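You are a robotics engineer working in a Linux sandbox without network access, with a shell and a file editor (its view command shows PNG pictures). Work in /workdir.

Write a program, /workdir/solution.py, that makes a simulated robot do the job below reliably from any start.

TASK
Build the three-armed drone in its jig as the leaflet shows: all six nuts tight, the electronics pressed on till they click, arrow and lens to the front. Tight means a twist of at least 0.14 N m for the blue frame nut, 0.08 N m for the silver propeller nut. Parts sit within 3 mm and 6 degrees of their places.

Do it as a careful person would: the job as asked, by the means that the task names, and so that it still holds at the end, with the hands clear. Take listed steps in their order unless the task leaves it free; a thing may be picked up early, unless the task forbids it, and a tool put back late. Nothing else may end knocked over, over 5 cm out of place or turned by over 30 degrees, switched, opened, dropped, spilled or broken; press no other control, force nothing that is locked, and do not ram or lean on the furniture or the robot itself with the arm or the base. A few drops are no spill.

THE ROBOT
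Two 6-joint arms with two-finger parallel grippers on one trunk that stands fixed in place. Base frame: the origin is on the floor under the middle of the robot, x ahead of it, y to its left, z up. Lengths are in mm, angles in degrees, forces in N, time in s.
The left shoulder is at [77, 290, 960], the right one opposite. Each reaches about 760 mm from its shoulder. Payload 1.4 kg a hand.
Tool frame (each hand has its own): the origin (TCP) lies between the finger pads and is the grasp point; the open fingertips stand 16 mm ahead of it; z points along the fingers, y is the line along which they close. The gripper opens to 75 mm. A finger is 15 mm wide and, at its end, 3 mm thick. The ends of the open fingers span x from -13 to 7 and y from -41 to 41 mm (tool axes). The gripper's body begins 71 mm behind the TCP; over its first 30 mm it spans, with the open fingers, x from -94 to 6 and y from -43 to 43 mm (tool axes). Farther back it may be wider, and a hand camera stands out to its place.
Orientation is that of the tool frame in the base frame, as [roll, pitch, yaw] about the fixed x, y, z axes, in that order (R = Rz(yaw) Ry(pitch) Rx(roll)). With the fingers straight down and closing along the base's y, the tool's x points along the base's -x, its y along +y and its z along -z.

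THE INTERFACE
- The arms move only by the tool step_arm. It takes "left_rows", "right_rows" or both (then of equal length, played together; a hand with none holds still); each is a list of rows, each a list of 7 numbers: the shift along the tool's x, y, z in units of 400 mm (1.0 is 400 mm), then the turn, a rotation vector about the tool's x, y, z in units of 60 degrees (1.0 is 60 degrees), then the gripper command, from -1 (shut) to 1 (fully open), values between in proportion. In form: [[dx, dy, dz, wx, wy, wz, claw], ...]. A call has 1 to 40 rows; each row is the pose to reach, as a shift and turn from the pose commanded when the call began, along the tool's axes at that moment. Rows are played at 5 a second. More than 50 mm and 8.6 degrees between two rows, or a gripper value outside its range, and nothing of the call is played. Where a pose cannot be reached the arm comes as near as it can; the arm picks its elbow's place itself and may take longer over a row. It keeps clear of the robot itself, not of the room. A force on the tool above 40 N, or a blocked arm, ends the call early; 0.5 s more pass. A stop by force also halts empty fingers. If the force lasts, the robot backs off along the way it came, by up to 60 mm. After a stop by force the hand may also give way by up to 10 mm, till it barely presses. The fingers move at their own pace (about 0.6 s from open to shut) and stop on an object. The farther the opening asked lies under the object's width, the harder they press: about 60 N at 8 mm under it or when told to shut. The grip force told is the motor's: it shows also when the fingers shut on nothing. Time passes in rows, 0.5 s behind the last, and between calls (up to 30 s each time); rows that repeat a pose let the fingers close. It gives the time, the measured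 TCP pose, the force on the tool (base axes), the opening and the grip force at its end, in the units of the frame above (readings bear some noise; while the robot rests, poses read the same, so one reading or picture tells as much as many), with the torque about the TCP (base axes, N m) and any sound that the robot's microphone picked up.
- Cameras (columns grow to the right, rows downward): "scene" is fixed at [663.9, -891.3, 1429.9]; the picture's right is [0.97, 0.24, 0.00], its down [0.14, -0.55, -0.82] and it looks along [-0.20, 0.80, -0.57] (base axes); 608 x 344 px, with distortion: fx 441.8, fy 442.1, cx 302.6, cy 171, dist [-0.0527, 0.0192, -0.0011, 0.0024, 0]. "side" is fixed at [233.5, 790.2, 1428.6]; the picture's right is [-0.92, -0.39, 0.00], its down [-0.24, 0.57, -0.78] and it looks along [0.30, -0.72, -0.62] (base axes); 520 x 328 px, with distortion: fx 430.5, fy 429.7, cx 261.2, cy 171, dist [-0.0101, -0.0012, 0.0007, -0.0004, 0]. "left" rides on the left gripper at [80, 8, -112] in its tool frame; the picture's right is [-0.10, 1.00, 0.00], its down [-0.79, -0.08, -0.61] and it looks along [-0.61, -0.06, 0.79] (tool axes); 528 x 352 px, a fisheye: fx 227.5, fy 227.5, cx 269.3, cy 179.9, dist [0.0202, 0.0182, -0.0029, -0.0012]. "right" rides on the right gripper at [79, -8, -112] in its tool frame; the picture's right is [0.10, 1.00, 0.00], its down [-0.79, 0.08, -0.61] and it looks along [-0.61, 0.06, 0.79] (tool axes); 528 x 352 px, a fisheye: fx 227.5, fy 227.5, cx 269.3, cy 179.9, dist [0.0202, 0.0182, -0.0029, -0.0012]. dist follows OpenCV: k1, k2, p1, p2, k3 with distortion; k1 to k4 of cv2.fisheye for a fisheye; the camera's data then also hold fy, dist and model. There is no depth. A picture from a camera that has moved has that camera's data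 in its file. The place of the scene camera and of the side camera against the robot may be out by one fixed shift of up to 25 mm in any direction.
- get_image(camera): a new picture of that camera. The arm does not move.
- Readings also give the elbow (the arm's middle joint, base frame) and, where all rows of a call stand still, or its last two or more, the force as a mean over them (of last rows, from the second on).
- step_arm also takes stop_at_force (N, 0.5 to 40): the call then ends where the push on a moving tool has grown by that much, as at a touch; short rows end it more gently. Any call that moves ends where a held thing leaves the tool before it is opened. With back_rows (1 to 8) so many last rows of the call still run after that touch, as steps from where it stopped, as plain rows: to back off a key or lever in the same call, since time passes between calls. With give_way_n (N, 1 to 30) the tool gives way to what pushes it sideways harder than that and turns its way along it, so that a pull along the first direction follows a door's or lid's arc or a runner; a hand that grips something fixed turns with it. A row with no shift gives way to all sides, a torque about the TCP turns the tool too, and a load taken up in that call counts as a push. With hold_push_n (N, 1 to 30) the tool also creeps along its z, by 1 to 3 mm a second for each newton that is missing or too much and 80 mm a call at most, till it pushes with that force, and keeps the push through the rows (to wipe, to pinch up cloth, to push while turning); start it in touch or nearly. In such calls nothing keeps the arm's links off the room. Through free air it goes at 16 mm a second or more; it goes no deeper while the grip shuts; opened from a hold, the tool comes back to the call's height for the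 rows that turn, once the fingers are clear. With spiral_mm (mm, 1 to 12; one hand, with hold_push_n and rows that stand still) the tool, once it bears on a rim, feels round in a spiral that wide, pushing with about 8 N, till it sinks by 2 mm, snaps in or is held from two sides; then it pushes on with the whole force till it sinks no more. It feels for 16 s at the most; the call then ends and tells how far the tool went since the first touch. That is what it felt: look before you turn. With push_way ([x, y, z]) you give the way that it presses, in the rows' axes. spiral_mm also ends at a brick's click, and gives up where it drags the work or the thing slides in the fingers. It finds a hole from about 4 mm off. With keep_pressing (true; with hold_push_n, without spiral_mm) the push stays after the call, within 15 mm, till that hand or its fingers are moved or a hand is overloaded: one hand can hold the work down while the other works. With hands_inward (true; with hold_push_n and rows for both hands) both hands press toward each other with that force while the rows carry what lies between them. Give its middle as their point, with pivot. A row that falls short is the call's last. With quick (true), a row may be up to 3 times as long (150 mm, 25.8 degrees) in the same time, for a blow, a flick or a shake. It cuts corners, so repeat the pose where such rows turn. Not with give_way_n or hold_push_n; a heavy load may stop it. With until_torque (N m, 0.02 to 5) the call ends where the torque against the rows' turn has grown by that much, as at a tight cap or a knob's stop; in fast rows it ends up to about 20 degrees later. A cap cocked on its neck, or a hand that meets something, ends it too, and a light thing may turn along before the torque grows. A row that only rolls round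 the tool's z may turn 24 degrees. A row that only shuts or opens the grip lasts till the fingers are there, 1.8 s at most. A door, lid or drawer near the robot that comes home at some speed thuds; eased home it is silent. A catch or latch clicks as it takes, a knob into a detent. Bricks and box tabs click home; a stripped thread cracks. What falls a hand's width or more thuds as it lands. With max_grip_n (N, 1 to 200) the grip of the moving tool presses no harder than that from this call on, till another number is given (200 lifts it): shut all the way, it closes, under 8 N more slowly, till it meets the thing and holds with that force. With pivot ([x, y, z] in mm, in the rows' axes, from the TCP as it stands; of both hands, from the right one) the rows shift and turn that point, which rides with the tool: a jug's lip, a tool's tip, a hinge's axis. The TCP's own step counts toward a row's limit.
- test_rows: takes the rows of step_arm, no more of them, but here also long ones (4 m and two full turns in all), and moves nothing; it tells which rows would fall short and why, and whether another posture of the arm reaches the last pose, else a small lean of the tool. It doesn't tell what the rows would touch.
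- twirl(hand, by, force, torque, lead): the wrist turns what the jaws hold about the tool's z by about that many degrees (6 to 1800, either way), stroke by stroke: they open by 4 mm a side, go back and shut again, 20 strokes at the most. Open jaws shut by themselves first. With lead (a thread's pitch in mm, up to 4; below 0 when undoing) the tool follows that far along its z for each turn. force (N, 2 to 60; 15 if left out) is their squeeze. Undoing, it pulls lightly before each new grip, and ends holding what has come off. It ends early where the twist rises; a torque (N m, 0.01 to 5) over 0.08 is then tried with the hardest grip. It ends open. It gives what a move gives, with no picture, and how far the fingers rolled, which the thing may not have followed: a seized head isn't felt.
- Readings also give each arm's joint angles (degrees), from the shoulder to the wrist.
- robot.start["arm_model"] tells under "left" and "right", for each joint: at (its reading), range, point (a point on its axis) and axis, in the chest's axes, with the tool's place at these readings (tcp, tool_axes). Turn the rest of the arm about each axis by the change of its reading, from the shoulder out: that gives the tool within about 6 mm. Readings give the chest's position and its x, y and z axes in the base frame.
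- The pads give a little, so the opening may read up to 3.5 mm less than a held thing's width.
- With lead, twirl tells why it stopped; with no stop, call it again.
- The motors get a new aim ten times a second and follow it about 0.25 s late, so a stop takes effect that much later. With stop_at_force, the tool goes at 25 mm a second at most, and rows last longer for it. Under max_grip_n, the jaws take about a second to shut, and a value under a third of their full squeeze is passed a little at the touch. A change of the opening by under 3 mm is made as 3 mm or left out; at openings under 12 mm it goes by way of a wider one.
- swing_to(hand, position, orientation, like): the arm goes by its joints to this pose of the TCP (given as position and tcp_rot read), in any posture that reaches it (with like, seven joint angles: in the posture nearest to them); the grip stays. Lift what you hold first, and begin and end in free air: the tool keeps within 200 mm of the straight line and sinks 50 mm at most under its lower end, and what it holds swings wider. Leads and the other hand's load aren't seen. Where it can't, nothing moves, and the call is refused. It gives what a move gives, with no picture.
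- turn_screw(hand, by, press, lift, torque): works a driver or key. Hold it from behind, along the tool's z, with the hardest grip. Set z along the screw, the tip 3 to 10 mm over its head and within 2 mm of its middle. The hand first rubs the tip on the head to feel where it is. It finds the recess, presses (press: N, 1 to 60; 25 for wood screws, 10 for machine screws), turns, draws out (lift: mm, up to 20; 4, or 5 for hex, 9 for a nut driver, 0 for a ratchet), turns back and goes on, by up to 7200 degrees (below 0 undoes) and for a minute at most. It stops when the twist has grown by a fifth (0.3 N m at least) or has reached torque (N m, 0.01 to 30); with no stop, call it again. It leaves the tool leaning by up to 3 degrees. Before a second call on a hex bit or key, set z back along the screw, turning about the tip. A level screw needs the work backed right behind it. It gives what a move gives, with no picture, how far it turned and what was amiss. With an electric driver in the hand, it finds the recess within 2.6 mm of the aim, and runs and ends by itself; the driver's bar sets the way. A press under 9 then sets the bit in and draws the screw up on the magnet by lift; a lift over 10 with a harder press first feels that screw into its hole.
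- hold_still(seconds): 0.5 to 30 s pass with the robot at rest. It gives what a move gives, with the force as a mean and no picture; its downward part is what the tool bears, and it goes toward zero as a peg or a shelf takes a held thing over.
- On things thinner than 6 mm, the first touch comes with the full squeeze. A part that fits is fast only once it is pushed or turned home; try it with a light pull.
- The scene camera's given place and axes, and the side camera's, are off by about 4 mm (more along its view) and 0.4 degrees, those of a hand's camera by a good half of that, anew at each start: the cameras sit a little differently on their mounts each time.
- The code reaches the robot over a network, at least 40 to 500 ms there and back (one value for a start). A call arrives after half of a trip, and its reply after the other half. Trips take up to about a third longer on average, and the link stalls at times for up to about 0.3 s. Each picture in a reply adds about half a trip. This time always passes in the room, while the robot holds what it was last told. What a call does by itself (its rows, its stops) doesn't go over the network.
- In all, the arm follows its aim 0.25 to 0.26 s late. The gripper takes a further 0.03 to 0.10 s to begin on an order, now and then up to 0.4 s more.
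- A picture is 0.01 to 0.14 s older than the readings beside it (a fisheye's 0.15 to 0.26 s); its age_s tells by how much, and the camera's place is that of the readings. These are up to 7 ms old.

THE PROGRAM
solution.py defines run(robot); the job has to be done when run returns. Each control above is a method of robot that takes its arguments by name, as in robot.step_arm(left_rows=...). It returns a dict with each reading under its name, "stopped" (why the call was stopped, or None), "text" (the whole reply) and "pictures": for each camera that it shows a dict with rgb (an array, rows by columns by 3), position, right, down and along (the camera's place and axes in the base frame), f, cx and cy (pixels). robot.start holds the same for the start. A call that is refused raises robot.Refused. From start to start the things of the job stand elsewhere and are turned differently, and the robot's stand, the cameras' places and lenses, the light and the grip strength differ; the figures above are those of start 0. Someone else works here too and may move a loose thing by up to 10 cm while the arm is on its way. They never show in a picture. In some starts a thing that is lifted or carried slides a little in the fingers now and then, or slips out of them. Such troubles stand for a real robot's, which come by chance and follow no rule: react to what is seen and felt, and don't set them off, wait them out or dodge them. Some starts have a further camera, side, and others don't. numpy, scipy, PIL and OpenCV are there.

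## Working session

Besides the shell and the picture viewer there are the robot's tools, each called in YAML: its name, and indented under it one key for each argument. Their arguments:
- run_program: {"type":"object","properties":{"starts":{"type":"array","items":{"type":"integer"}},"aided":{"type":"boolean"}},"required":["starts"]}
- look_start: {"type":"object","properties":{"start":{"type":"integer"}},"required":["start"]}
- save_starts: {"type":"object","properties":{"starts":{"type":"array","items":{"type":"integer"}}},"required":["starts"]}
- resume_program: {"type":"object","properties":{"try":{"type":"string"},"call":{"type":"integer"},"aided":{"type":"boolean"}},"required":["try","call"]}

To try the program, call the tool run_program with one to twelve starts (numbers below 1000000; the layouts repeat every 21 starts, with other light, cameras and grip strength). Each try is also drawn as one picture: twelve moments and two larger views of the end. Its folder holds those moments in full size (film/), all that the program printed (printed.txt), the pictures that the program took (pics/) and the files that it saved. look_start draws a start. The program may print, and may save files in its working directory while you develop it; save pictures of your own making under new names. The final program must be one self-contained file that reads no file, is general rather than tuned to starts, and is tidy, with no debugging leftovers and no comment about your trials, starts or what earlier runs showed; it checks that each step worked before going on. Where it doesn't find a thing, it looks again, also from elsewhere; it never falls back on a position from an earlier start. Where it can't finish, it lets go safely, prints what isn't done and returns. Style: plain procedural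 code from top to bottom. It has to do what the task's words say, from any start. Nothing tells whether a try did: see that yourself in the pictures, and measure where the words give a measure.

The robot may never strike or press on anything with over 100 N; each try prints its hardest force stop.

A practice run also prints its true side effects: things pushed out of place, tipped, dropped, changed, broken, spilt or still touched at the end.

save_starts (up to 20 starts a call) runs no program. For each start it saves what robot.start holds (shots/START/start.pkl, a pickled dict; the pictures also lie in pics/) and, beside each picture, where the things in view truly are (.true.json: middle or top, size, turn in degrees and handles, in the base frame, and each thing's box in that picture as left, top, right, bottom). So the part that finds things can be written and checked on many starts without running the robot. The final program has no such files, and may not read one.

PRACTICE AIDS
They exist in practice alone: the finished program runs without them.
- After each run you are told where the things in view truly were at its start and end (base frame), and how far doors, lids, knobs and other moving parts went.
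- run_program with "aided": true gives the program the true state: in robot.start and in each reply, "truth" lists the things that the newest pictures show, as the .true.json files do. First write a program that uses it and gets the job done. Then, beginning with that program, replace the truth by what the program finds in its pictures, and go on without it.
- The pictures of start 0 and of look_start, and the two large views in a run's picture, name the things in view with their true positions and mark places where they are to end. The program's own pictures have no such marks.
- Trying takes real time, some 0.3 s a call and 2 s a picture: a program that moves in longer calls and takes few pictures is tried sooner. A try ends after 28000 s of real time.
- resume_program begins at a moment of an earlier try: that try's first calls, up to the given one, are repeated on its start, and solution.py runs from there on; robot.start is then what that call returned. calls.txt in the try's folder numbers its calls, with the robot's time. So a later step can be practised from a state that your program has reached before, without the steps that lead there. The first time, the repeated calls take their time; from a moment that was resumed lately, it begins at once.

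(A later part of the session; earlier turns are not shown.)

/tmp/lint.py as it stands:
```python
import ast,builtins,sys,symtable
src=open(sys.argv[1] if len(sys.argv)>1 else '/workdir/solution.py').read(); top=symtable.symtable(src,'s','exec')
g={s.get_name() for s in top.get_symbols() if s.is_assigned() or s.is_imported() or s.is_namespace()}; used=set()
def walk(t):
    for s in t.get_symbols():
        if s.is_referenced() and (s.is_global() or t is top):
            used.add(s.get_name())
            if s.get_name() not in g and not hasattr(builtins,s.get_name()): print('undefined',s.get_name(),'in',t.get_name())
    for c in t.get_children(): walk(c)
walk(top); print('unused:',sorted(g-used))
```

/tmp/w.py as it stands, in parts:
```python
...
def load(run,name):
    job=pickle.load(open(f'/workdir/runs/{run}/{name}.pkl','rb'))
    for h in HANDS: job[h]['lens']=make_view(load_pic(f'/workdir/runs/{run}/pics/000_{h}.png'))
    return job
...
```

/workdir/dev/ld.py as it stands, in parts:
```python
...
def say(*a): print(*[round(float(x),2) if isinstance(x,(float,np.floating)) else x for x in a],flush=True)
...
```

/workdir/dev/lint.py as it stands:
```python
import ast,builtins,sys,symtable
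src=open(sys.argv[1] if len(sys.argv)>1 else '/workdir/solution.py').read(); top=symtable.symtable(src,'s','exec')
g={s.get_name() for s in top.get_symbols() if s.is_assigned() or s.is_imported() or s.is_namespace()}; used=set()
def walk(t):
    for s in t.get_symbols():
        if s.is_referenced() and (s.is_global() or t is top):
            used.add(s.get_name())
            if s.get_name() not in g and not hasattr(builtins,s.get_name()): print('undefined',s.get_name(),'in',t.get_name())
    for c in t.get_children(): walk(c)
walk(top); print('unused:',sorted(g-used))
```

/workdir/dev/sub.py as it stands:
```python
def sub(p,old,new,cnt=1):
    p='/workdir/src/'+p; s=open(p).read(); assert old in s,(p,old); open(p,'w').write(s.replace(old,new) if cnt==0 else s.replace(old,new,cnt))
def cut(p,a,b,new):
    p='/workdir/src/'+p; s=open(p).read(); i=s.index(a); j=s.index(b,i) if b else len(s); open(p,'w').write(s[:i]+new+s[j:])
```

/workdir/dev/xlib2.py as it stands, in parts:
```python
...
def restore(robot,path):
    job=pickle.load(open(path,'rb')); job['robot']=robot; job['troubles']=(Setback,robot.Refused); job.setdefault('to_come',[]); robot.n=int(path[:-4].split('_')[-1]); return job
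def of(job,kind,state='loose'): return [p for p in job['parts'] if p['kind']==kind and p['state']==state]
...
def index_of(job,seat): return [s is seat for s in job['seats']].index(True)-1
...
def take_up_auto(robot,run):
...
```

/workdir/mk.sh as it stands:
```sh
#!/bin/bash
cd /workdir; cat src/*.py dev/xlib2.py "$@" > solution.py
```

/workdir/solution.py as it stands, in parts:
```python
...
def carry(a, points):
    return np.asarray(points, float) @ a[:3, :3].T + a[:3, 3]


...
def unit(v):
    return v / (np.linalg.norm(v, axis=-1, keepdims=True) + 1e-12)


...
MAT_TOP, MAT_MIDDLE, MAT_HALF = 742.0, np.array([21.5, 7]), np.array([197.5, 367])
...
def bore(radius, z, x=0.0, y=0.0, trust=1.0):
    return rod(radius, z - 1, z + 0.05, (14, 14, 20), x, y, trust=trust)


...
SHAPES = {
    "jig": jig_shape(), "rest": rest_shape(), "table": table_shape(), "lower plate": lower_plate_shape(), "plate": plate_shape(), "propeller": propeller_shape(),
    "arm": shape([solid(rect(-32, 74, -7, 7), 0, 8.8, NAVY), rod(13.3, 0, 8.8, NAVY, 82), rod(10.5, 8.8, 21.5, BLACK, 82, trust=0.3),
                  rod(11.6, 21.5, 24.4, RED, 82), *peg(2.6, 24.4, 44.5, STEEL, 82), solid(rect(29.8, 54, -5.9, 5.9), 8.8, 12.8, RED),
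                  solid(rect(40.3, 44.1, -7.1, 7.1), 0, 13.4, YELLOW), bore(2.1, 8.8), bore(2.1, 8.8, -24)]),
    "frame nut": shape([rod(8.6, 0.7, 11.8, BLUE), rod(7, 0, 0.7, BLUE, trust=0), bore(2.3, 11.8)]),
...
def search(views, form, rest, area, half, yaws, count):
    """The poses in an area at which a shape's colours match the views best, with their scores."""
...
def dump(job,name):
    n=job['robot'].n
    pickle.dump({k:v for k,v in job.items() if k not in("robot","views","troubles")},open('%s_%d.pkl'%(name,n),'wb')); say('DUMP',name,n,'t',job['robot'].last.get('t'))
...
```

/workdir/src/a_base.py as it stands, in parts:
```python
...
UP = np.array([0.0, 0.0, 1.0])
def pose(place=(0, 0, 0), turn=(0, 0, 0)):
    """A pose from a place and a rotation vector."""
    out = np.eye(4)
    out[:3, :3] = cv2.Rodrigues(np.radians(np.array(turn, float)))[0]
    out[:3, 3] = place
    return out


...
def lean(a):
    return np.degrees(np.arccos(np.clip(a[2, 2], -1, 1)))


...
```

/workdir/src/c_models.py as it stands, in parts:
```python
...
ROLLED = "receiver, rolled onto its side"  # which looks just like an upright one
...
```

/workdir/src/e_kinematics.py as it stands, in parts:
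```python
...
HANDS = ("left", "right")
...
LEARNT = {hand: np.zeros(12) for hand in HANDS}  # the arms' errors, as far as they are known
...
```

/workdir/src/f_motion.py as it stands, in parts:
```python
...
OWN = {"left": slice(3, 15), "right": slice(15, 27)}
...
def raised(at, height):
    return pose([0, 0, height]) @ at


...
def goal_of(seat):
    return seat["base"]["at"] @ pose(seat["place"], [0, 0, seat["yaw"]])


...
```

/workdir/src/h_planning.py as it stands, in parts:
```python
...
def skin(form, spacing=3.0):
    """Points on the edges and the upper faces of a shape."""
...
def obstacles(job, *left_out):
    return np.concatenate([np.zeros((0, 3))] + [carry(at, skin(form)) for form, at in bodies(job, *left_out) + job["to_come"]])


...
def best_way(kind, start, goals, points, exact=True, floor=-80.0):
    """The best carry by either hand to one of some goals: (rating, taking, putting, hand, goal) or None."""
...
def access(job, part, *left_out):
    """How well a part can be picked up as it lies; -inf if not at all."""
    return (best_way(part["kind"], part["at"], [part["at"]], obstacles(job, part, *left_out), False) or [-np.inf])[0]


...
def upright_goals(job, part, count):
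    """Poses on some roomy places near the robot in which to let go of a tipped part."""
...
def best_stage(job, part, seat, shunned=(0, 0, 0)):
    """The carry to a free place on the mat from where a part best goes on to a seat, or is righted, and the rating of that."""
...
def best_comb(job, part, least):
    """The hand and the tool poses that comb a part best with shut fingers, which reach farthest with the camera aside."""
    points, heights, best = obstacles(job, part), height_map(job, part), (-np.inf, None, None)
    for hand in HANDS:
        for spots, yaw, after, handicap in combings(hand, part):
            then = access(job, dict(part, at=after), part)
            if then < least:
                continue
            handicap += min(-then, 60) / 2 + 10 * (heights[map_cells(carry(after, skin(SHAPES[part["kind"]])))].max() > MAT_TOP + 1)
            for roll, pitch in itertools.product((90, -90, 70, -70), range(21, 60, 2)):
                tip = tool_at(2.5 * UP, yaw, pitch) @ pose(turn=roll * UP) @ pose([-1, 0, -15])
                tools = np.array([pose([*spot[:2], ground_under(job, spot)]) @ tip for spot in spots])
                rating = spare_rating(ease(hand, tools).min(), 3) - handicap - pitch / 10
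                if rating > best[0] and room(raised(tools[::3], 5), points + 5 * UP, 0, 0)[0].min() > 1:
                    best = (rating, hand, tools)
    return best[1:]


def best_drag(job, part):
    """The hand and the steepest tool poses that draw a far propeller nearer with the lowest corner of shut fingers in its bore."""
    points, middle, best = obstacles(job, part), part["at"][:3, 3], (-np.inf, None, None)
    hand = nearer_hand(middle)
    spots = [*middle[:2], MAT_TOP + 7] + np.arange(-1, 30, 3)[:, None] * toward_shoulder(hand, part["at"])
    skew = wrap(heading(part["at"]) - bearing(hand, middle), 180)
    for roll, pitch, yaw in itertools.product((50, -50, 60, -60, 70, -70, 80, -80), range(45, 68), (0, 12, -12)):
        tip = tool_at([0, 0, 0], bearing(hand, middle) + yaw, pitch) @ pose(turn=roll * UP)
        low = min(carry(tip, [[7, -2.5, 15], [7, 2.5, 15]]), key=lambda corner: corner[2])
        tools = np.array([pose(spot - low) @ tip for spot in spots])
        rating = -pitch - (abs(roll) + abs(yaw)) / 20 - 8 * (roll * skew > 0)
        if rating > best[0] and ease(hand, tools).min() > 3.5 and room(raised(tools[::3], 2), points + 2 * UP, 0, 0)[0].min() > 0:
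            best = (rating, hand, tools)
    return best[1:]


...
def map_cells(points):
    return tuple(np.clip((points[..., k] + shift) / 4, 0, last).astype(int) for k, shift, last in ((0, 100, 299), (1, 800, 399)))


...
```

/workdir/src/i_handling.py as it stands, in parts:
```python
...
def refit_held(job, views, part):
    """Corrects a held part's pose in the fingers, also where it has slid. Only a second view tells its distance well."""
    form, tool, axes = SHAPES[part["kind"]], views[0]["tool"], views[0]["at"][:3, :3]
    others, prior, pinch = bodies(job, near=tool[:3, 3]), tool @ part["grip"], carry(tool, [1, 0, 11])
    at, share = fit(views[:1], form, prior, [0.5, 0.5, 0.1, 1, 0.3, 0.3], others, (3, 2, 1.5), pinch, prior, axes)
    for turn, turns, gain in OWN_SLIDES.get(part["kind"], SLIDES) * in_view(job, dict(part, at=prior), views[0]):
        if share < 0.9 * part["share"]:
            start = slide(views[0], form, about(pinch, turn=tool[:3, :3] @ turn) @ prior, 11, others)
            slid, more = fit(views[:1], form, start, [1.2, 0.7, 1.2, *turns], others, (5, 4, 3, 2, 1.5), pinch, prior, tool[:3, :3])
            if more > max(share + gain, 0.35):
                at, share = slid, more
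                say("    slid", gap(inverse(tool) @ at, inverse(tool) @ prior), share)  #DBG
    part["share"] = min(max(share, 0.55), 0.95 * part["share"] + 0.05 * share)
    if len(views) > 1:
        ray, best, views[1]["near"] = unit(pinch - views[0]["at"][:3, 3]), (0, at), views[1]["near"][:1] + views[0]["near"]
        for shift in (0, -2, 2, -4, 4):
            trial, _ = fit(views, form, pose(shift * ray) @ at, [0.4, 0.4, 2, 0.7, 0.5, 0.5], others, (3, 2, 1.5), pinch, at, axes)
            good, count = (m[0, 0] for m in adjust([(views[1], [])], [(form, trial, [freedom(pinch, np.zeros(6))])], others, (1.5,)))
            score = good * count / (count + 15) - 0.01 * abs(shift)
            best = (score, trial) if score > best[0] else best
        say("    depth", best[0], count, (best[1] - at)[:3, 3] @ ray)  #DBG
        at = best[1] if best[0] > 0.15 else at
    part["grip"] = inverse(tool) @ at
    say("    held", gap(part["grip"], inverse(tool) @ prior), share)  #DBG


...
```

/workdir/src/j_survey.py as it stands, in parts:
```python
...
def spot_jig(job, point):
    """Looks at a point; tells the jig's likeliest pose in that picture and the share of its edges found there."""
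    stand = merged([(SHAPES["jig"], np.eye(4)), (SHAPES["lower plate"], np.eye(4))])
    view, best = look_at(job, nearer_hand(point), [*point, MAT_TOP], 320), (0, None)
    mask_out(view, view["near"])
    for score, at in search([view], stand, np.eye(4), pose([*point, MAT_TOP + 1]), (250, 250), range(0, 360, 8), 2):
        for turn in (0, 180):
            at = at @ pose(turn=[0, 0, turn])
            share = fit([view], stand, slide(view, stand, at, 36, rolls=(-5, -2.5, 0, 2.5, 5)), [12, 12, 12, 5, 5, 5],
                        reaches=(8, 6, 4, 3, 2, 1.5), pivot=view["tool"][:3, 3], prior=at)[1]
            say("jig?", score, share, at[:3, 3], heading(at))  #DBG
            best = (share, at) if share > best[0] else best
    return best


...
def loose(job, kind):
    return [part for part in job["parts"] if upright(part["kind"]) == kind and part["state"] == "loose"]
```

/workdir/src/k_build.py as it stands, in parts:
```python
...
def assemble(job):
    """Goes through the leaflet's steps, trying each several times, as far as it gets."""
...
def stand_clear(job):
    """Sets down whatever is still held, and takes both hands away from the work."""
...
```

```bash
cd /workdir; cat > dev/x56.py <<'EOF'

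class Enough(Exception): pass
_fill=fill
def run(robot):
    global fill
    try:
        job=take_up_auto(robot,'055')
        k=next(i for i,s in enumerate(job['seats'][1:]) if not s['done'])
        for s in job['seats']: s['tries']=0; s['no_click']=0
        job.update(gone=[],popped=False,rolls=0,rolls_due=0,roll_axis=UP)
        def fill(job,seat):
            if index_of(job,seat)>k: raise Enough()
            _fill(job,seat)
        try: assemble(job)
        except Enough: say('ENOUGH')
        stand_clear(job)
    except Exception:
        say(__import__('traceback').format_exc())
EOF
./mk.sh; python dev/lint.py; timeout 500 python dev/smoke.py 039_start0 130 2>&1 | tail; sed -n 1,12p dev/xlib2.py; grep -n "def take_up\b" -A14 dev/xlib2.py; cat dev/ld.py | head -40
```

```text
unused: ['finish', 'json', 'of', 'only', 'opening_moves', 'resume', 'run', 'take_up_auto', 'tr', 'truth_parts']
Setback: the arm is not where it was.
smoke ok

import pickle, time, json
np.set_printoptions(suppress=True,precision=2,linewidth=200)
_LOG=open('log.txt','w')
def say(*a): print(*[round(float(x),2) if isinstance(x,(float,np.floating)) else x for x in a],flush=True,file=_LOG)
NAMES={'motor arm':('arm',0,(31.65,0,22)),'orange propeller':('propeller',0,(0,0,4)),'upper frame plate':('plate',90,(-7,0,18)),'blue frame nut':('frame nut',0,(0,0,6)),'silver propeller nut':('propeller nut',0,(0,0,9.4)),'flight controller':('controller',90,(0,0,7)),'flight battery':('battery',90,(0,0,9)),'nose camera':('camera',90,(-4.7,0,10.3))}
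def truth_parts(truth):
    out=[]
    for t in truth:
        if t['name'] not in NAMES: continue
        k,dy,c=NAMES[t['name']]; out.append(dict(kind=k,state='loose',at=pose(t['centre'],[0,0,t['yaw']+dy])@pose(-np.array(c))))
    return out
58:def take_up(robot,path,n=None):
59-    robot=Timed(robot); job=restore(robot,'/workdir/runs/'+path); take_readings(job,dict(robot.start,text=''))
60-    return upgrade(job)
61-def opening_moves(robot,room_first=False):
62-    robot=Timed(robot); job=begin(robot); find_jig(job); find_parts(job, calibrate(job) + survey(job), *table_area(job))
63-    job.update(seats=leaflet(job["parts"][0]))
64-    if room_first: make_room(job)
65-    return job
66-def only(job,which):
67-    for k,seat in enumerate(job['seats'][1:]):
68-        if k not in which and not seat['done']: seat.update(done=True)
69-    assemble(job)
70-def take_up_auto(robot,run):
71-    import glob,os
72-    best=None
import glob,sys,pickle,json
sys.path.insert(0,'/workdir/dev')
for _f in sorted(glob.glob('/workdir/src/*.py')):
    exec(compile(open(_f).read(),_f,'exec'))
def sheet(ims,cols,path,scale=1):
    ims=[np.clip(i,0,255).astype(np.uint8) for i in ims]
    ims=[cv2.resize(i,None,fx=scale,fy=scale,interpolation=cv2.INTER_CUBIC) if scale!=1 else i for i in ims]
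    H=max(i.shape[0] for i in ims);W=max(i.shape[1] for i in ims)
    rows=(len(ims)+cols-1)//cols
    out=np.zeros((rows*H,cols*W,3),np.uint8)
    for k,i in enumerate(ims):
        out[k//cols*H:k//cols*H+i.shape[0],k%cols*W:k%cols*W+i.shape[1]]=i
        cv2.putText(out,str(k),(k%cols*W+3,k//cols*H+14),0,0.5,(255,255,0),1)
    cv2.imwrite(path,out[:,:,::-1])
def overlay(view,bodies,centre=None,size=(200,150),z=3,others=(),gain=1.0):
    c=view['c'] if centre is None else project(view,np.array(centre,float))
    o=c-np.array(size)/2
    M=np.array([[z,0,-o[0]*z],[0,z,-o[1]*z]],float)
    im=np.clip(cv2.warpAffine(view['rgb']*gain,M,(int(size[0]*z),int(size[1]*z)),flags=cv2.INTER_CUBIC),0,255).astype(np.uint8).copy()
    for k,(f,a) in enumerate(bodies):
        e=outline(view,f,a,list(others)+[b for j,b in enumerate(bodies) if j!=k],spacing=max(1.0,4/z),most=3000)
        for p in e['pixels']:
            q=(p-o)*z
            if 0<=q[0]<im.shape[1]-1 and 0<=q[1]<im.shape[0]-1: im[int(round(q[1])),int(round(q[0]))]=(0,255,0)
    return im
def orthov(view,at,w,h,res):
    u,v=np.meshgrid(np.arange(-w/2,w/2,res),np.arange(h/2,-h/2,-res))
    X=carry(at,np.stack([u,v,0*u],-1))
    return cv2.remap(view['rgb'],np.float32(project(view,X)),None,cv2.INTER_CUBIC)
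np.set_printoptions(suppress=True,precision=2,linewidth=200)
def say(*a): print(*[round(float(x),2) if isinstance(x,(float,np.floating)) else x for x in a],flush=True)
def load_pic(path):
    p=json.load(open(path[:-4]+'.json')); p['rgb']=cv2.imread(path)[:,:,::-1].copy(); return p
_NM={}
def load_view(job,path,width,start=0):
    h='left' if 'left' in path else 'right'
    if (start,h) not in _NM:
        st=pickle.load(open(f'/workdir/shots/{start}/start.pkl','rb')); j={k:{} for k in HANDS}; take_readings0(j,st)
        _NM[start,h]=inverse(j[h]['read'])@make_view(st['pictures'][h])['at']
    p=load_pic(path); job[h].update(read=make_view(p)['at']@inverse(_NM[start,h]),width=width)
```

```bash
cd /workdir; cat > /tmp/t20.py <<'EOF'
exec(open('/workdir/dev/ld.py').read())
import time
for run in ('055_start46','055_start164','055_start92','054_start144','055_start55'):
    job=pickle.load(open(glob.glob(f'runs/{run}/seat10_*.pkl')[0],'rb')); job.update(gone=[],popped=False,rolls=0,rolls_due=0,roll_axis=UP)
    LEARNT.update({h: job["model"][OWN[h]] for h in HANDS})
    seat=job['seats'][11]; seat['base']=job['seats'][4]['part']; part=loose(job,'receiver')[0]
    part.update(at=raised(goal_of(seat),1.5),kind=ROLLED)
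    for step in range(3):
        t=time.time()
        way=best_way(ROLLED,part['at'],upright_goals(job,part,3),obstacles(job,part),False,-25)
        direct=way is not None
        acc=access(job,part)
        way=way or best_stage(job,part,seat)[0]
        if not way: say(run,'NO WAY',acc); break
        say(run,direct,acc,way[0],way[3],way[1]['name'],way[2]['name'],way[4][:3,3],lean(way[4]),time.time()-t)
        part['at']=pose([*way[4][:2,3],742],[0,0,np.degrees(np.arctan2(-way[4][0,1],way[4][1,1]))])
EOF
python /tmp/t20.py
```

```text
Traceback (most recent call last):
  File "/tmp/t20.py", line 1, in <module>
    exec(open('/workdir/dev/ld.py').read())
    ~~~~^^^^^^^^^^^^^^^^^^^^^^^^^^^^^^^^^^^
  File "<string>", line 71, in <module>
  File "<string>", line 69, in _nom
  File "<string>", line 67, in take_readings0
  File "/workdir/src/f_motion.py", line 30, in take_readings
    job["popped"] |= "pop" in heard
    ~~~^^^^^^^^^^
KeyError: 'popped'
```

```bash
cd /workdir; sed -n 66,69p dev/ld.py; sed -i "s/j\['clicks'\]=0/j['clicks']=0; j['popped']=False/" dev/ld.py; python /tmp/t20.py
```

```text
    return snap(job,h,p)
def take_readings0(j,st): j["clicks"]=0; take_readings(j,dict(st,text=""))
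def _nom():
    st=pickle.load(open('/workdir/shots/0/start.pkl','rb')); j={k:{} for k in HANDS}; take_readings0(j,st)Traceback (most recent call last):
  File "/tmp/t20.py", line 1, in <module>
    exec(open('/workdir/dev/ld.py').read())
    ~~~~^^^^^^^^^^^^^^^^^^^^^^^^^^^^^^^^^^^
  File "<string>", line 71, in <module>
  File "<string>", line 69, in _nom
  File "<string>", line 67, in take_readings0
  File "/workdir/src/f_motion.py", line 30, in take_readings
    job["popped"] |= "pop" in heard
    ~~~^^^^^^^^^^
KeyError: 'popped'
```

```bash
cd /workdir; sed -i 's/j\["clicks"\]=0; take/j["clicks"]=0; j["popped"]=False; take/' dev/ld.py; python /tmp/t20.py
```

```text
055_start46 False 1.24 1.24 right (0, 0, 28, 5.5) (0, 0, 28, 5.5) [ 331.8  -420.25  742.  ] 0.0 13.21
055_start46 True 3.4 -2.72 right (0, 0, -20, 5.5) (0, 0, -20, 5.5) [ 437.14 -417.52  748.72] 73.8 1.41
055_start46 True 3.4 -6.32 right (0, 0, -20, 5.5) (0, 0, -20, 5.5) [313.55  86.01 748.72] 73.8 1.45
055_start164 False 1.24 1.24 left (0, 0, 28, 5.5) (0, 0, 28, 5.5) [ 362.64 -128.83  742.  ] 0.0 16.11
055_start164 True 3.4 -2.22 right (0, 180, 46, 5.5) (0, 180, 46, 5.5) [ 405.84 -114.55  748.72] 73.8 1.96
055_start164 True 3.4 -2.72 right (0, 0, -20, 5.5) (0, 0, -20, 5.5) [ 445.35 -184.27  748.72] 73.8 1.71
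055_start92 False 1.9 1.9 left (0, 0, 10, 4) (0, 0, 10, 4) [306.42 -74.98 742.  ] 0.0 17.3
055_start92 True 3.4 -2.54 right (0, 180, 46, 5.5) (0, 180, 46, 5.5) [ 459.93 -225.23  748.72] 73.8 1.94
055_start92 True 3.4 -2.72 right (0, 0, -20, 5.5) (0, 0, -20, 5.5) [ 463.1  -225.27  748.72] 73.8 1.73
054_start144 True 1.9 -20.75 left (0, 0, -20, 2.5) (0, 0, -20, 2.5) [421.02 104.62 748.72] 73.8 1.48
054_start144 True 3.4 -6.69 left (0, 0, -20, 5.5) (0, 0, -20, 5.5) [421.02 104.62 748.72] 73.8 1.49
054_start144 True 3.4 -6.69 left (0, 0, -20, 5.5) (0, 0, -20, 5.5) [421.02 104.62 748.72] 73.8 1.49
055_start55 False 1.24 1.24 right (0, 0, 28, 5.5) (0, 0, 28, 5.5) [ 313.73 -420.66  742.  ] 0.0 13.64
055_start55 True 3.4 -2.83 right (0, 0, -20, 5.5) (0, 0, -20, 5.5) [ 373.7  -426.97  748.72] 73.8 1.36
055_start55 True 3.4 -2.83 right (0, 0, -20, 5.5) (0, 0, -20, 5.5) [ 373.7  -426.97  748.72] 73.8 1.35
```

```bash
cd /workdir; ./mk.sh dev/x56.py
```

```text
(no output)
```

resume_program:
  try: "055_start46"
  call: 645
  aided: true

```text
start 46: the program ran to its end; ended at 1445 s after 0 calls; force stops 0; side effects: none; picture: runs/056_start46/film.png
truly, at the start (base frame, mm): motor arm middle [337.0, -318.0, 764.0], turned -106.0 degrees; orange propeller middle [671.0, -255.0, 746.0], turned -139.0 degrees; motor arm middle [406.0, -285.0, 764.0], turned -91.0 degrees; orange propeller middle [742.0, -330.0, 744.0], turned 12.0 degrees; motor arm middle [463.0, -323.0, 764.0], turned -84.0 degrees; orange propeller middle [520.0, -276.0, 746.0], turned 105.0 degrees; upper frame plate middle [407.0, 200.0, 766.0], turned -46.0 degrees; blue frame nut middle [387.0, 74.0, 748.0], turned 141.0 degrees; blue frame nut middle [325.0, 38.0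, 748.0], turned -83.0 degrees; blue frame nut middle [373.0, -82.0, 748.0], turned -26.0 degrees; silver propeller nut middle [599.0, -130.0, 751.0], turned -105.0 degrees; silver propeller nut middle [575.0, -212.0, 751.0], turned -91.0 degrees; silver propeller nut middle [542.0, -165.0, 751.0], turned 99.0 degrees; flight controller middle [618.0, 36.0, 749.0], turned -86.0 degrees; flight battery middle [590.0, 168.0, 751.0], turned 148.0 degrees; nose camera middle [470.0, -423.0, 752.0], turned 71.0 degrees
truly, at the end (base frame, mm): motor arm middle [571.0, -76.0, 795.0], turned 1.0 degrees; orange propeller middle [671.0, -255.0, 746.0], turned -139.0 degrees; motor arm middle [476.0, -151.0, 795.0], turned -89.0 degrees; orange propeller middle [742.0, -330.0, 744.0], turned 12.0 degrees; motor arm middle [476.0, 1.0, 795.0], turned 89.0 degrees; orange propeller middle [520.0, -276.0, 746.0], turned 105.0 degrees; upper frame plate middle [469.0, -75.0, 801.0], turned -90.0 degrees; blue frame nut middle [475.0, -119.0, 792.0], turned 28.0 degrees; blue frame nut middle [475.0, -31.0, 792.0], turned -93.0 degrees; blue frame nut middle [539.0, -75.0, 792.0], turned -128.0 degrees; silver propeller nut middle [397.0, 1.0, 751.0], turned -135.0 degrees; silver propeller nut middle [575.0, -212.0, 751.0], turned -91.0 degrees; silver propeller nut middle [377.0, -199.0, 751.0], turned 172.0 degrees; flight controller middle [478.0, -75.0, 793.0], turned -90.0 degrees; flight battery middle [434.0, -75.0, 795.0], turned 89.0 degrees; nose camera middle [395.0, -69.0, 797.0], turned -91.0 degrees
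```

```bash
cd /workdir; cat runs/056_start46/log.txt | tail -20
```

```text
TAKE UP 0.46 /workdir/runs/055_start46/seat10_645.pkl
Traceback (most recent call last):
  File "solution.py", line 2549, in run
    job=take_up_auto(robot,'055')
  File "solution.py", line 2542, in take_up_auto
    say('TAKE UP',*best); return take_up(robot,best[1][len('/workdir/runs/'):])
                                 ~~~~~~~^^^^^^^^^^^^^^^^^^^^^^^^^^^^^^^^^^^^^^^
  File "solution.py", line 2521, in take_up
    robot=Timed(robot); job=restore(robot,'/workdir/runs/'+path); take_readings(job,dict(robot.start,text=''))
                                                                  ~~~~~~~~~~~~~^^^^^^^^^^^^^^^^^^^^^^^^^^^^^^^
  File "solution.py", line 620, in take_readings
    job["popped"] |= "pop" in heard
    ~~~^^^^^^^^^^
KeyError: 'popped'
```

```bash
cd /workdir; sed -i "s/job.setdefault('to_come',\[\]);/job.setdefault('to_come',[]); job.setdefault('popped',False);/" dev/xlib2.py; ./mk.sh dev/x56.py; cat > /tmp/t21.py <<'EOF'
import os,pickle,numpy as np
os.chdir('/tmp')
exec(compile(open('/workdir/solution.py').read(),'s','exec'))
j=pickle.load(open('/workdir/runs/055_start46/seat10_645.pkl','rb'))
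class R:
    class Refused(Exception): pass
    start=dict(t=1445.0)
    def step_arm(s,**k): raise Enough()
for h in HANDS:
    R.start.update({h+'_position':j[h]['read'][:3,3],h+'_tcp_rot':Rotation.from_matrix(j[h]['read'][:3,:3]).as_euler('xyz',degrees=True),h+'_gripper_width':30,h+'_ft_force':[0,0,0],h+'_wrist_torque':[0,0,0],h+'_joint angles':[0]*7})
run(R())
print(open('/tmp/log.txt').read()[:600])
EOF
python /tmp/t21.py
```

```text
TAKE UP 0.0 /workdir/runs/055_start46/seat10_645.pkl
DUMP seat10 645 t 1445.0
PLAN receiver left -13.48 False (0, 180, 54, 2.5) [413.25  39.5 ]
ENOUGH
Traceback (most recent call last):
  File "s", line 2558, in run
  File "s", line 2442, in stand_clear
  File "s", line 2412, in recover
  File "s", line 1657, in back_off
  File "s", line 674, in move
  File "s", line 2486, in f
  File "/tmp/t21.py", line 8, in step_arm
    def step_arm(s,**k): raise Enough()
                         ^^^^^^^^^^^^^^
Enough
```

resume_program:
  try: "055_start46"
  call: 645
  aided: true

```text
start 46: the program ran to its end; ended at 2146 s after 371 calls; force stops 0; side effects: none; picture: runs/057_start46/film.png
truly, at the start (base frame, mm): motor arm middle [337.0, -318.0, 764.0], turned -106.0 degrees; orange propeller middle [671.0, -255.0, 746.0], turned -139.0 degrees; motor arm middle [406.0, -285.0, 764.0], turned -91.0 degrees; orange propeller middle [742.0, -330.0, 744.0], turned 12.0 degrees; motor arm middle [463.0, -323.0, 764.0], turned -84.0 degrees; orange propeller middle [520.0, -276.0, 746.0], turned 105.0 degrees; upper frame plate middle [407.0, 200.0, 766.0], turned -46.0 degrees; blue frame nut middle [387.0, 74.0, 748.0], turned 141.0 degrees; blue frame nut middle [325.0, 38.0, 748.0], turned -83.0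 degrees; blue frame nut middle [373.0, -82.0, 748.0], turned -26.0 degrees; silver propeller nut middle [599.0, -130.0, 751.0], turned -105.0 degrees; silver propeller nut middle [575.0, -212.0, 751.0], turned -91.0 degrees; silver propeller nut middle [542.0, -165.0, 751.0], turned 99.0 degrees; flight controller middle [618.0, 36.0, 749.0], turned -86.0 degrees; flight battery middle [590.0, 168.0, 751.0], turned 148.0 degrees; nose camera middle [470.0, -423.0, 752.0], turned 71.0 degrees
truly, at the end (base frame, mm): motor arm middle [571.0, -74.0, 795.0], turned 1.0 degrees; orange propeller middle [671.0, -255.0, 746.0], turned -139.0 degrees; motor arm middle [476.0, -151.0, 795.0], turned -89.0 degrees; orange propeller middle [742.0, -330.0, 744.0], turned 12.0 degrees; motor arm middle [475.0, 1.0, 795.0], turned 89.0 degrees; orange propeller middle [520.0, -276.0, 746.0], turned 105.0 degrees; upper frame plate middle [468.0, -75.0, 801.0], turned -90.0 degrees; blue frame nut middle [475.0, -119.0, 792.0], turned 28.0 degrees; blue frame nut middle [474.0, -31.0, 792.0], turned -92.0 degrees; blue frame nut middle [539.0, -74.0, 792.0], turned -128.0 degrees; silver propeller nut middle [397.0, 1.0, 751.0], turned -135.0 degrees; silver propeller nut middle [575.0, -212.0, 751.0], turned -91.0 degrees; silver propeller nut middle [377.0, -199.0, 751.0], turned 172.0 degrees; flight controller middle [477.0, -75.0, 793.0], turned -90.0 degrees; flight battery middle [433.0, -74.0, 795.0], turned 89.0 degrees; nose camera middle [394.0, -68.0, 797.0], turned -91.0 degrees
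Setback: the receiver does not go onto its seat.
Setback: the receiver does not click.
```

```bash
cd /workdir; grep "PLAN\|ROLL\|SETBACK\|heard\|TOP\|found\|Trace\|ENOUGH\|CHECK\|put down\|width\|press 2[39]" runs/057_start46/log.txt | cut -c1-150
```

```text
PLAN receiver left -13.48 False (0, 180, 54, 2.5) [413.25  39.5 ]
  width 16.7 [0.96 0.74 0.95 0.93 0.16 0.65]
  put down [ 1.63 -2.29  0.61 -0.74 -1.4   0.19] [-3.6  1.9  7. ]
  found receiver 1.0 0.75 [412.29  35.91 741.96] -0.54 0.48
PLAN receiver right -0.8 True (0, 0, 20, 2.5) [513.27 -61.33]
  width 16.7 [-1.04  2.1  -0.97  0.23  0.02  0.14]
  press 23 [-2.95 -3.5  -3.85 -0.64  0.91 -0.1 ] [ 0.1 -0.8 21.2]
  press 23 [-2.96 -1.07 -3.14 -0.35  0.8  -0.01] [ 0.5 -0.4 21.8]
  press 23 [-3.27 -2.06 -3.21 -0.64  0.62 -0.01] [ 0.3  0.9 21.6]
  press 23 [-3.77 -3.96 -4.72 -1.12  0.63  0.02] [ 0.7  1.5 21.3]
  press 23 [-2.66 -1.97 -3.87 -0.64  0.82  0.01] [ 0.  1. 21.]
SETBACK the receiver does not go onto its seat 790 
  put down [ 1.56  1.   -0.1   0.6  -0.05  0.04] [-1.   0.1  2. ]
  found receiver 0.97 0.8 [414.73  37.12 742.04] -7.49 0.25
ROLL 0 1 -7.49 [0. 0. 1.]
PLAN receiver, rolled onto its side right 2.2 False (0, 0, 20, 5.5) [ 311.77 -420.05]
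  width 17.1 [ 0.89 -0.67 -1.26  0.25  0.38 -0.19]
  put down [-0.49 -0.08  0.21  0.01  0.    0.18] [-2.9  1.7 11.4]
  found receiver 0.98 0.79 [ 310.11 -417.52  742.09] 81.18 0.25
ROLL 0 1 81.18 [ 0.97 -0.26  0.  ]
PLAN receiver, rolled onto its side right -2.72 False (0, 0, -20, 5.5) [ 437.14 -417.52]
  width 17.1 [ 0.44  0.24 -0.85 -0.15 -0.21  1.69]
  put down [ 0.9  -1.08 -0.48  0.27 -0.52 -0.11] [-0.5  0.3  3.6]
  found receiver 0.95 0.77 [ 432.67 -420.94  741.99] 36.58 0.31
PLAN receiver right -0.8 True (0, 0, 20, 2.5) [512.01 -60.72]
  width 16.7 [-1.08  0.19  1.11  0.15  0.26 -0.04]
  press 23 [-6.03 -2.04 -4.99 -0.41  1.21  0.03] [ 1.1  0.  22. ]
CHECK receiver 0.75 [-0.44  1.08  0.78 -0.22  1.29  0.94]
CHECK receiver 0.73 [-0.52  1.14  0.23 -0.06  1.2   0.63]
TOP PRESS right
  press 23 [-4.78 -2.76 -5.49 -0.71  0.64 -0.05] [-0.4  0.2 20.5]
  press 29 [-6.27 -3.34 -7.57 -0.97  1.06 -0.04] [ 0.3  0.3 25.3]
CHECK receiver 0.68 [ 0.19  0.16 -0.4   0.28  2.45 -0.2 ]
TOP PRESS right
  press 23 [-3.59 -2.17 -3.85 -0.54  0.43  0.01] [ 0.5  0.5 21. ]
  press 29 [-6.15 -2.83 -7.   -0.96  1.25  0.16] [-0.6  0.8 25.5]
SETBACK the receiver does not click 923 
ROLL 1 3 -0.82 [-0.5   0.87  0.  ]
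PLAN receiver, rolled onto its side right -0.26 False (0, 0, 28, 4) [ 331.8  -420.25]
  width 16.7 [ 0.16 -1.1   0.68  0.25  0.24  0.53]
  put down [ 0.7  -1.36  1.51 -0.16  0.1  -0.24] [-2.  -0.3 10.7]
  found receiver 0.91 1.0 [ 335.11 -415.59  741.94] 42.83 0.19
ROLL 1 3 42.83 [-0.7   0.71  0.  ]
PLAN receiver, rolled onto its side right -2.72 False (0, 0, -20, 5.5) [ 437.14 -417.52]
  width 17.1 [-0.18 -0.19 -1.12 -0.16  0.15  0.69]
  put down [ 1.2   0.8  -0.85  0.71 -0.74  0.17] [-3.2  0.6  3.5]
  found receiver 0.95 0.79 [ 432.83 -418.81  742.01] 28.52 0.62
ROLL 2 3 28.52 [-0.5   0.87  0.  ]
PLAN receiver, rolled onto its side right -6.32 False (0, 0, -20, 5.5) [313.55  86.01]
  width 17.1 [ 0.1  -0.54 -0.88  0.4   0.22 -0.93]
  put down [ 1.24  4.11  2.87  1.28 -0.32  0.43] [-1.8 -1.9  3.9]
  found receiver 0.97 0.81 [317.14  80.16 742.02] 91.3 0.3
PLAN receiver right -0.8 True (0, 0, 20, 2.5) [512.89 -60.78]
  width 16.7 [-0.19 -0.8  -0.17  0.23  0.37  0.05]
HEARD 1007 2128.1 ['heard: snap', 'stops so far: 1']
CHECK receiver 0.77 [-0.21  0.07 -1.07  0.41  1.63 -0.03]
ENOUGH
```

```bash
cd /workdir; cat > dev/final.py <<'EOF'
import glob,io,tokenize,ast,re,symtable
LIM=120
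src=''.join(open(f).read().rstrip('\n')+'\n\n\n' for f in sorted(glob.glob('/workdir/src/*.py')))
src=''.join(l for l in src.splitlines(True) if '#DBG' not in l)
src=re.sub(r'\n{4,}','\n\n\n',src).rstrip('\n')+'\n'
tree=ast.dump(ast.parse(src)); skip=set()
while True:
    lines=src.splitlines(); row=next((i+1 for i,l in enumerate(lines) if len(l)>LIM and l not in skip),None)
    if row is None: break
    L=lines[row-1]; stack=[]; cands=[]; prev=None; infs=0
    toks=list(tokenize.generate_tokens(io.StringIO(src).readline))
    for i,t in enumerate(toks):
        if t.start[0]>row: break
        if tokenize.tok_name[t.type]=='FSTRING_START': infs+=1
        if tokenize.tok_name[t.type]=='FSTRING_END': infs-=1
        if t.start[0]==row and stack and not infs and prev.end[0]==row and prev.end[1]<=LIM and t.type not in(tokenize.NL,tokenize.COMMENT):
            kind={'for':0,'if':3,'else':4,'or':5,'and':6,'+':12,'-':14,'@':16,'*':16,'&':10}.get(t.string) if t.start[1]>prev.end[1] and prev.string!=',' else None
            if prev.string==',' and t.string not in ')]}' and not stack[-1][1]: kind=2
            if kind is not None:
                col=stack[-1][0]; rest=col+len(L)-t.start[1]
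                if col<t.start[1]-8: cands.append((22*len(stack)+2*kind+max(rest-LIM,0)*0.3+35*(rest>LIM)+0.12*abs(prev.end[1]-100)+8*(len(L)-t.start[1]<10),prev.end[1],t.start[1],col))
        if t.type==tokenize.OP and t.string in '([{':
            n=toks[i+1] if toks[i+1].type!=tokenize.NL else toks[i+2]; stack.append([n.start[1],False])
        elif t.type==tokenize.OP and t.string in ')]}': stack.pop()
        elif stack and t.string in('for','lambda'): stack[-1][1]=True
        elif stack and t.string in('in',':'): stack[-1][1]=False
        prev=t
    if not cands or min(cands)[0]>75: skip.add(L); continue
    _,a,b,col=min(cands); lines[row-1]=L[:a]+'\n'+' '*col+L[b:]; src='\n'.join(lines)+'\n'
assert ast.dump(ast.parse(src))==tree
open('/workdir/solution.py','w').write(src)
for i,l in enumerate(src.splitlines()):
    if len(l)>LIM: print(i+1,len(l),l.strip()[:70])
for f in ast.walk(ast.parse(src)):
    if isinstance(f,ast.FunctionDef):
        st={n.id for n in ast.walk(f) if isinstance(n,ast.Name) and isinstance(n.ctx,ast.Store)}|{a.arg for a in f.args.args}
        ld={n.id for n in ast.walk(f) if isinstance(n,ast.Name) and isinstance(n.ctx,ast.Load)}
        if st-ld-{'_'}: print('unused local',f.name,st-ld-{'_'})
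print(len(src.splitlines()),'lines')
EOF
python dev/final.py; python dev/lint.py
```

```text
450 124 """A way in which things may move together: by about slack (three mm, 
587 125 """How much room (about mm or degrees) tool poses leave to the arm's l
722 121 """Sets a hand's command outright, since a stop leaves that of both ha
983 129 """Tries a square part's other three headings on a near view, and take
1173 122 """For each tool pose, how far the hand stays from the points and its 
1211 125 """All ways to hold a part: the tool's pose in the part's axes, the wi
1233 129 """The tool's pose for a grasp, or for all of a shape's. A blade is pi
1241 122 """A pinched blade stands up on edge. This turns the hand so that the 
1256 128 """From 0 down, how much room a grasp of a part at a pose has, with th
1382 127 """The carry to a free place on the mat from where a part best goes on
1411 124 """Ways for a fingertip that turn a propeller end-on to a hand, or dra
1436 122 """The hand and the tool poses that comb a part best with shut fingers
1443 132 handicap += min(-then, 60) / 2 + 10 * (heights[map_cells(carry(after, 
1454 131 """The hand and the steepest tool poses that draw a far propeller near
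1486 127 """A pose raised, out from under the shoulders' board, and drawn in or
1500 121 """A way up, over everything that is known, past the other arm and dow
1572 121 """The pose from which the other hand's camera best tells how far a pa
1612 125 # How a part may have turned in the fingers (tool axes), how freely it
1623 121 """Corrects a held part's pose in the fingers, also where it has slid.
1636 123 ray, best, views[1]["near"] = unit(pinch - views[0]["at"][:3, 3]), (0,
1693 125 """Picks a part up with a grasp, and from then on counts it as held wi
1768 124 """Pictures of a hand's camera and, if asked, of the other one, fitted
1786 129 """Holds the part right over its seat, with the other hand watching un
1828 128 """Rests a nut on its screw beside the hole, to learn how high it is h
1851 125 """Dips a corner of the held part into its pocket, pushes it into the 
1899 122 """The pose in which a hand best holds a motor, clear of the other han
1914 122 """Takes hold of a motor and bears on it, so that a push on the nose d
1932 128 On the nose the other hand holds the drone down; where it cannot, the 
1956 124 """Presses a part that rests on its seat with the tips of shut fingers
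1983 130 """The hand and the tool poses, 5 degrees apart, of the longest clockw
2031 130 """Runs a nut down in a light grip, and slowly in a firm one at the en
2169 121 """Looks for the missing parts round a point, from one place and, whil
2199 127 # For a nut also the seat of the part under it, how high it is pinched
2245 121 """Takes the first of some parts for which there is a way to a spot fa
2263 126 """If a part is hard to pick up, moves a neighbour that bars the way, 
2303 125 """Deals with one part that is tipped or would be hard to pick up when
2378 128 """Looks, if need be from several places, whether a part sits on its s
2399 122 """Looks whether a part is on its seat. If not, it has to be fetched a
2410 122 """Presses the last of the electronics, after a pop the others too, un
unused local spot_jig {'score'}
2527 lines
unused: ['run']
```

```bash
cd /workdir; cat > /tmp/e3.py <<'EOF'
exec(open('/workdir/dev/sub.py').read())
sub('h_planning.py','''            handicap += min(-then, 60) / 2 + 10 * (heights[map_cells(carry(after, skin(SHAPES[part["kind"]])))].max() > MAT_TOP + 1)
''','''            crowded = heights[map_cells(carry(after, skin(SHAPES[part["kind"]])))].max() > MAT_TOP + 1
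            handicap += min(-then, 60) / 2 + 10 * crowded
''')
sub('h_planning.py','"""The hand and the steepest tool poses that draw a far propeller nearer with the lowest corner of shut fingers in its bore."""','"""The hand and the steepest tool poses that draw a far propeller nearer with a corner of shut fingers in its bore."""')
sub('j_survey.py','for score, at in search([view], stand','for _, at in search([view], stand')
sub('j_survey.py','say("jig?", score, share','say("jig?", share')
sub('i_handling.py','''        ray, best, views[1]["near"] = unit(pinch - views[0]["at"][:3, 3]), (0, at), views[1]["near"][:1] + views[0]["near"]
''','''        ray, best = unit(pinch - views[0]["at"][:3, 3]), (0, at)
        views[1]["near"] = views[1]["near"][:1] + views[0]["near"]
''')
EOF
python /tmp/e3.py; sed -i 's/^LIM=120/LIM=130/' dev/final.py; python dev/final.py; python dev/lint.py; grep -n "say\|truth\|dump\|open(\|DBG\|\.n\b" solution.py | head; cat dev/smoke.py | head -30; timeout 300 python dev/smoke.py 039_start0 130 2>&1 | tail -5; grep -n "#" solution.py | grep -v "# ----" | cut -c1-140
```

```text
2466 lines
unused: ['run']
2172:    """Picks a part up as a carry says."""
# replays the pictures of a run through solution.py (no physics): catches crashes in the opening steps
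import sys,os,glob,re,json,pickle,cv2,numpy as np,traceback
from scipy.spatial.transform import Rotation as R
run,s,N=sys.argv[1],int(sys.argv[1].split('start')[1]),int(sys.argv[2])
os.makedirs('/tmp/smoke',exist_ok=True); os.chdir('/tmp/smoke')
G={}; exec(compile(open('/workdir/solution.py').read(),'solution.py','exec'),G)
st=pickle.load(open(f'/workdir/shots/{s}/start.pkl','rb'))
def P(p,r): a=np.eye(4); a[:3,3]=p; a[:3,:3]=R.from_euler('xyz',r,degrees=True).as_matrix(); return a
pics=sorted(glob.glob(f'/workdir/runs/{run}/pics/*.png'),key=lambda p:int(re.match(r'\d+',p.split('/')[-1]).group()))
n=sum('get_image' in l for l in open(f'/workdir/runs/{run}/calls.txt')); pics=pics[len(pics)-n:]
class Done(BaseException): pass
class Bot:
    start=st
    class Refused(Exception): pass
    def __init__(b):
        b.aim={h:P(st[h+'_position'],st[h+'_tcp_rot']) for h in('left','right')}; b.read=dict(b.aim); b.w={'left':75,'right':75}; b.k=0; b.n=0
        b.nom={h:np.linalg.inv(b.aim[h])@G['make_view'](st['pictures'][h])['at'] for h in b.aim}
    def reply(b):
        b.n+=1
        if b.n>N: raise Done
        r=dict(text='',stopped=None,t=b.n)
        for h in b.aim: r.update({h+'_position':b.read[h][:3,3],h+'_tcp_rot':R.from_matrix(b.read[h][:3,:3]).as_euler('xyz',degrees=True),h+'_gripper_width':b.w[h],h+'_ft_force':[0,0,0],h+'_wrist_torque':[0,0,0],h+'_joint angles':[0]*7})
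        return r
    def step_arm(b,left_rows=None,right_rows=None,**k):
        h='left' if left_rows else 'right'; r=np.array((left_rows or right_rows)[-1])
        b.read[h]=b.aim[h]=b.aim[h]@G['pose'](r[:3]*400,r[3:6]*60); b.w[h]=max((r[6]+1)*37.5,15); return b.reply()
    def swing_to(b,hand,position,orientation,like): b.read[hand]=b.aim[hand]=P(position,orientation); return b.reply()
    def get_image(b,camera):
        f=pics[b.k]; b.k+=1; p=json.load(open(f[:-4]+'.json')); p['rgb']=cv2.imread(f)[:,:,::-1].copy()
        if camera in f: b.read[camera]=G['make_view'](p)['at']@np.linalg.inv(b.nom[camera])
Setback: the arm is not where it was.
smoke ok
245:# Turns after which a part that has been tipped over comes to rest. Each such rest counts as a kind of its own.
266:ROLLED = "receiver, rolled onto its side"  # which looks just like an upright one
527:BOARD = np.array([176.0, 436, 862])  # front, side and top of the board that bears the shoulders
528:# Outer points of a hand, its camera and its view, in the tool's axes.
533:LEARNT = {hand: np.zeros(12) for hand in HANDS}  # the arms' errors, as far as they are known
602:# The readings differ from the true pose by six joint offsets, sag at three joints and a shift of the whole arm.
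603:# One Kalman filter learns these for both arms, and the jig's x, y and heading, from pictures of the jig.
610:STIFFNESS = np.array([1400, 1400, 1400, 175, 175, 175])  # N mm per degree
856:# Ranges of hue, saturation and value.
1067:# Where a part may be pinched: point, width, headings of the hand in the part's axes, and a handicap.
1068:# Rough pinches let the part turn in the fingers, or reach down to its pocket's rim, and serve only to bring it nearer.
1094:# Balls that hold a hand (middle in the tool's axes, radius), and five along its arm.
1097:SIGHT_LINE = np.linspace([80, 0, -112], [24, 0, -27], 8)  # from a hand's camera toward its fingertips
1567:# How a part may have turned in the fingers (tool axes), how freely it is fitted from there, and how much better it must fit.
1568:# Only a propeller can turn about other lines than the closing one, and the silver nut shows too faintly to tell.
1573:# Places to try round a peg, along and across the hand's heading; the cameras tell the first less well.
2139:# A seat: the kind of part, which earlier seat's part bears it (0 is the lower plate) and its place and heading there,
2140:# how high over that the part rests until it is pressed or turned home, and how much higher it first meets the seat.
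2141:# For an arm also how far it is set askew on its pin, since tightening the nuts drags it the other way.
2142:# For a nut also the seat of the part under it, how high it is pinched, the light and the firm squeeze, and the twist to reach.
```

```bash
cd /workdir && wc -l solution.py && python dev/lint.py && grep -n "truth\|open(" solution.py | head
```

```text
2466 solution.py
unused: ['run']
```

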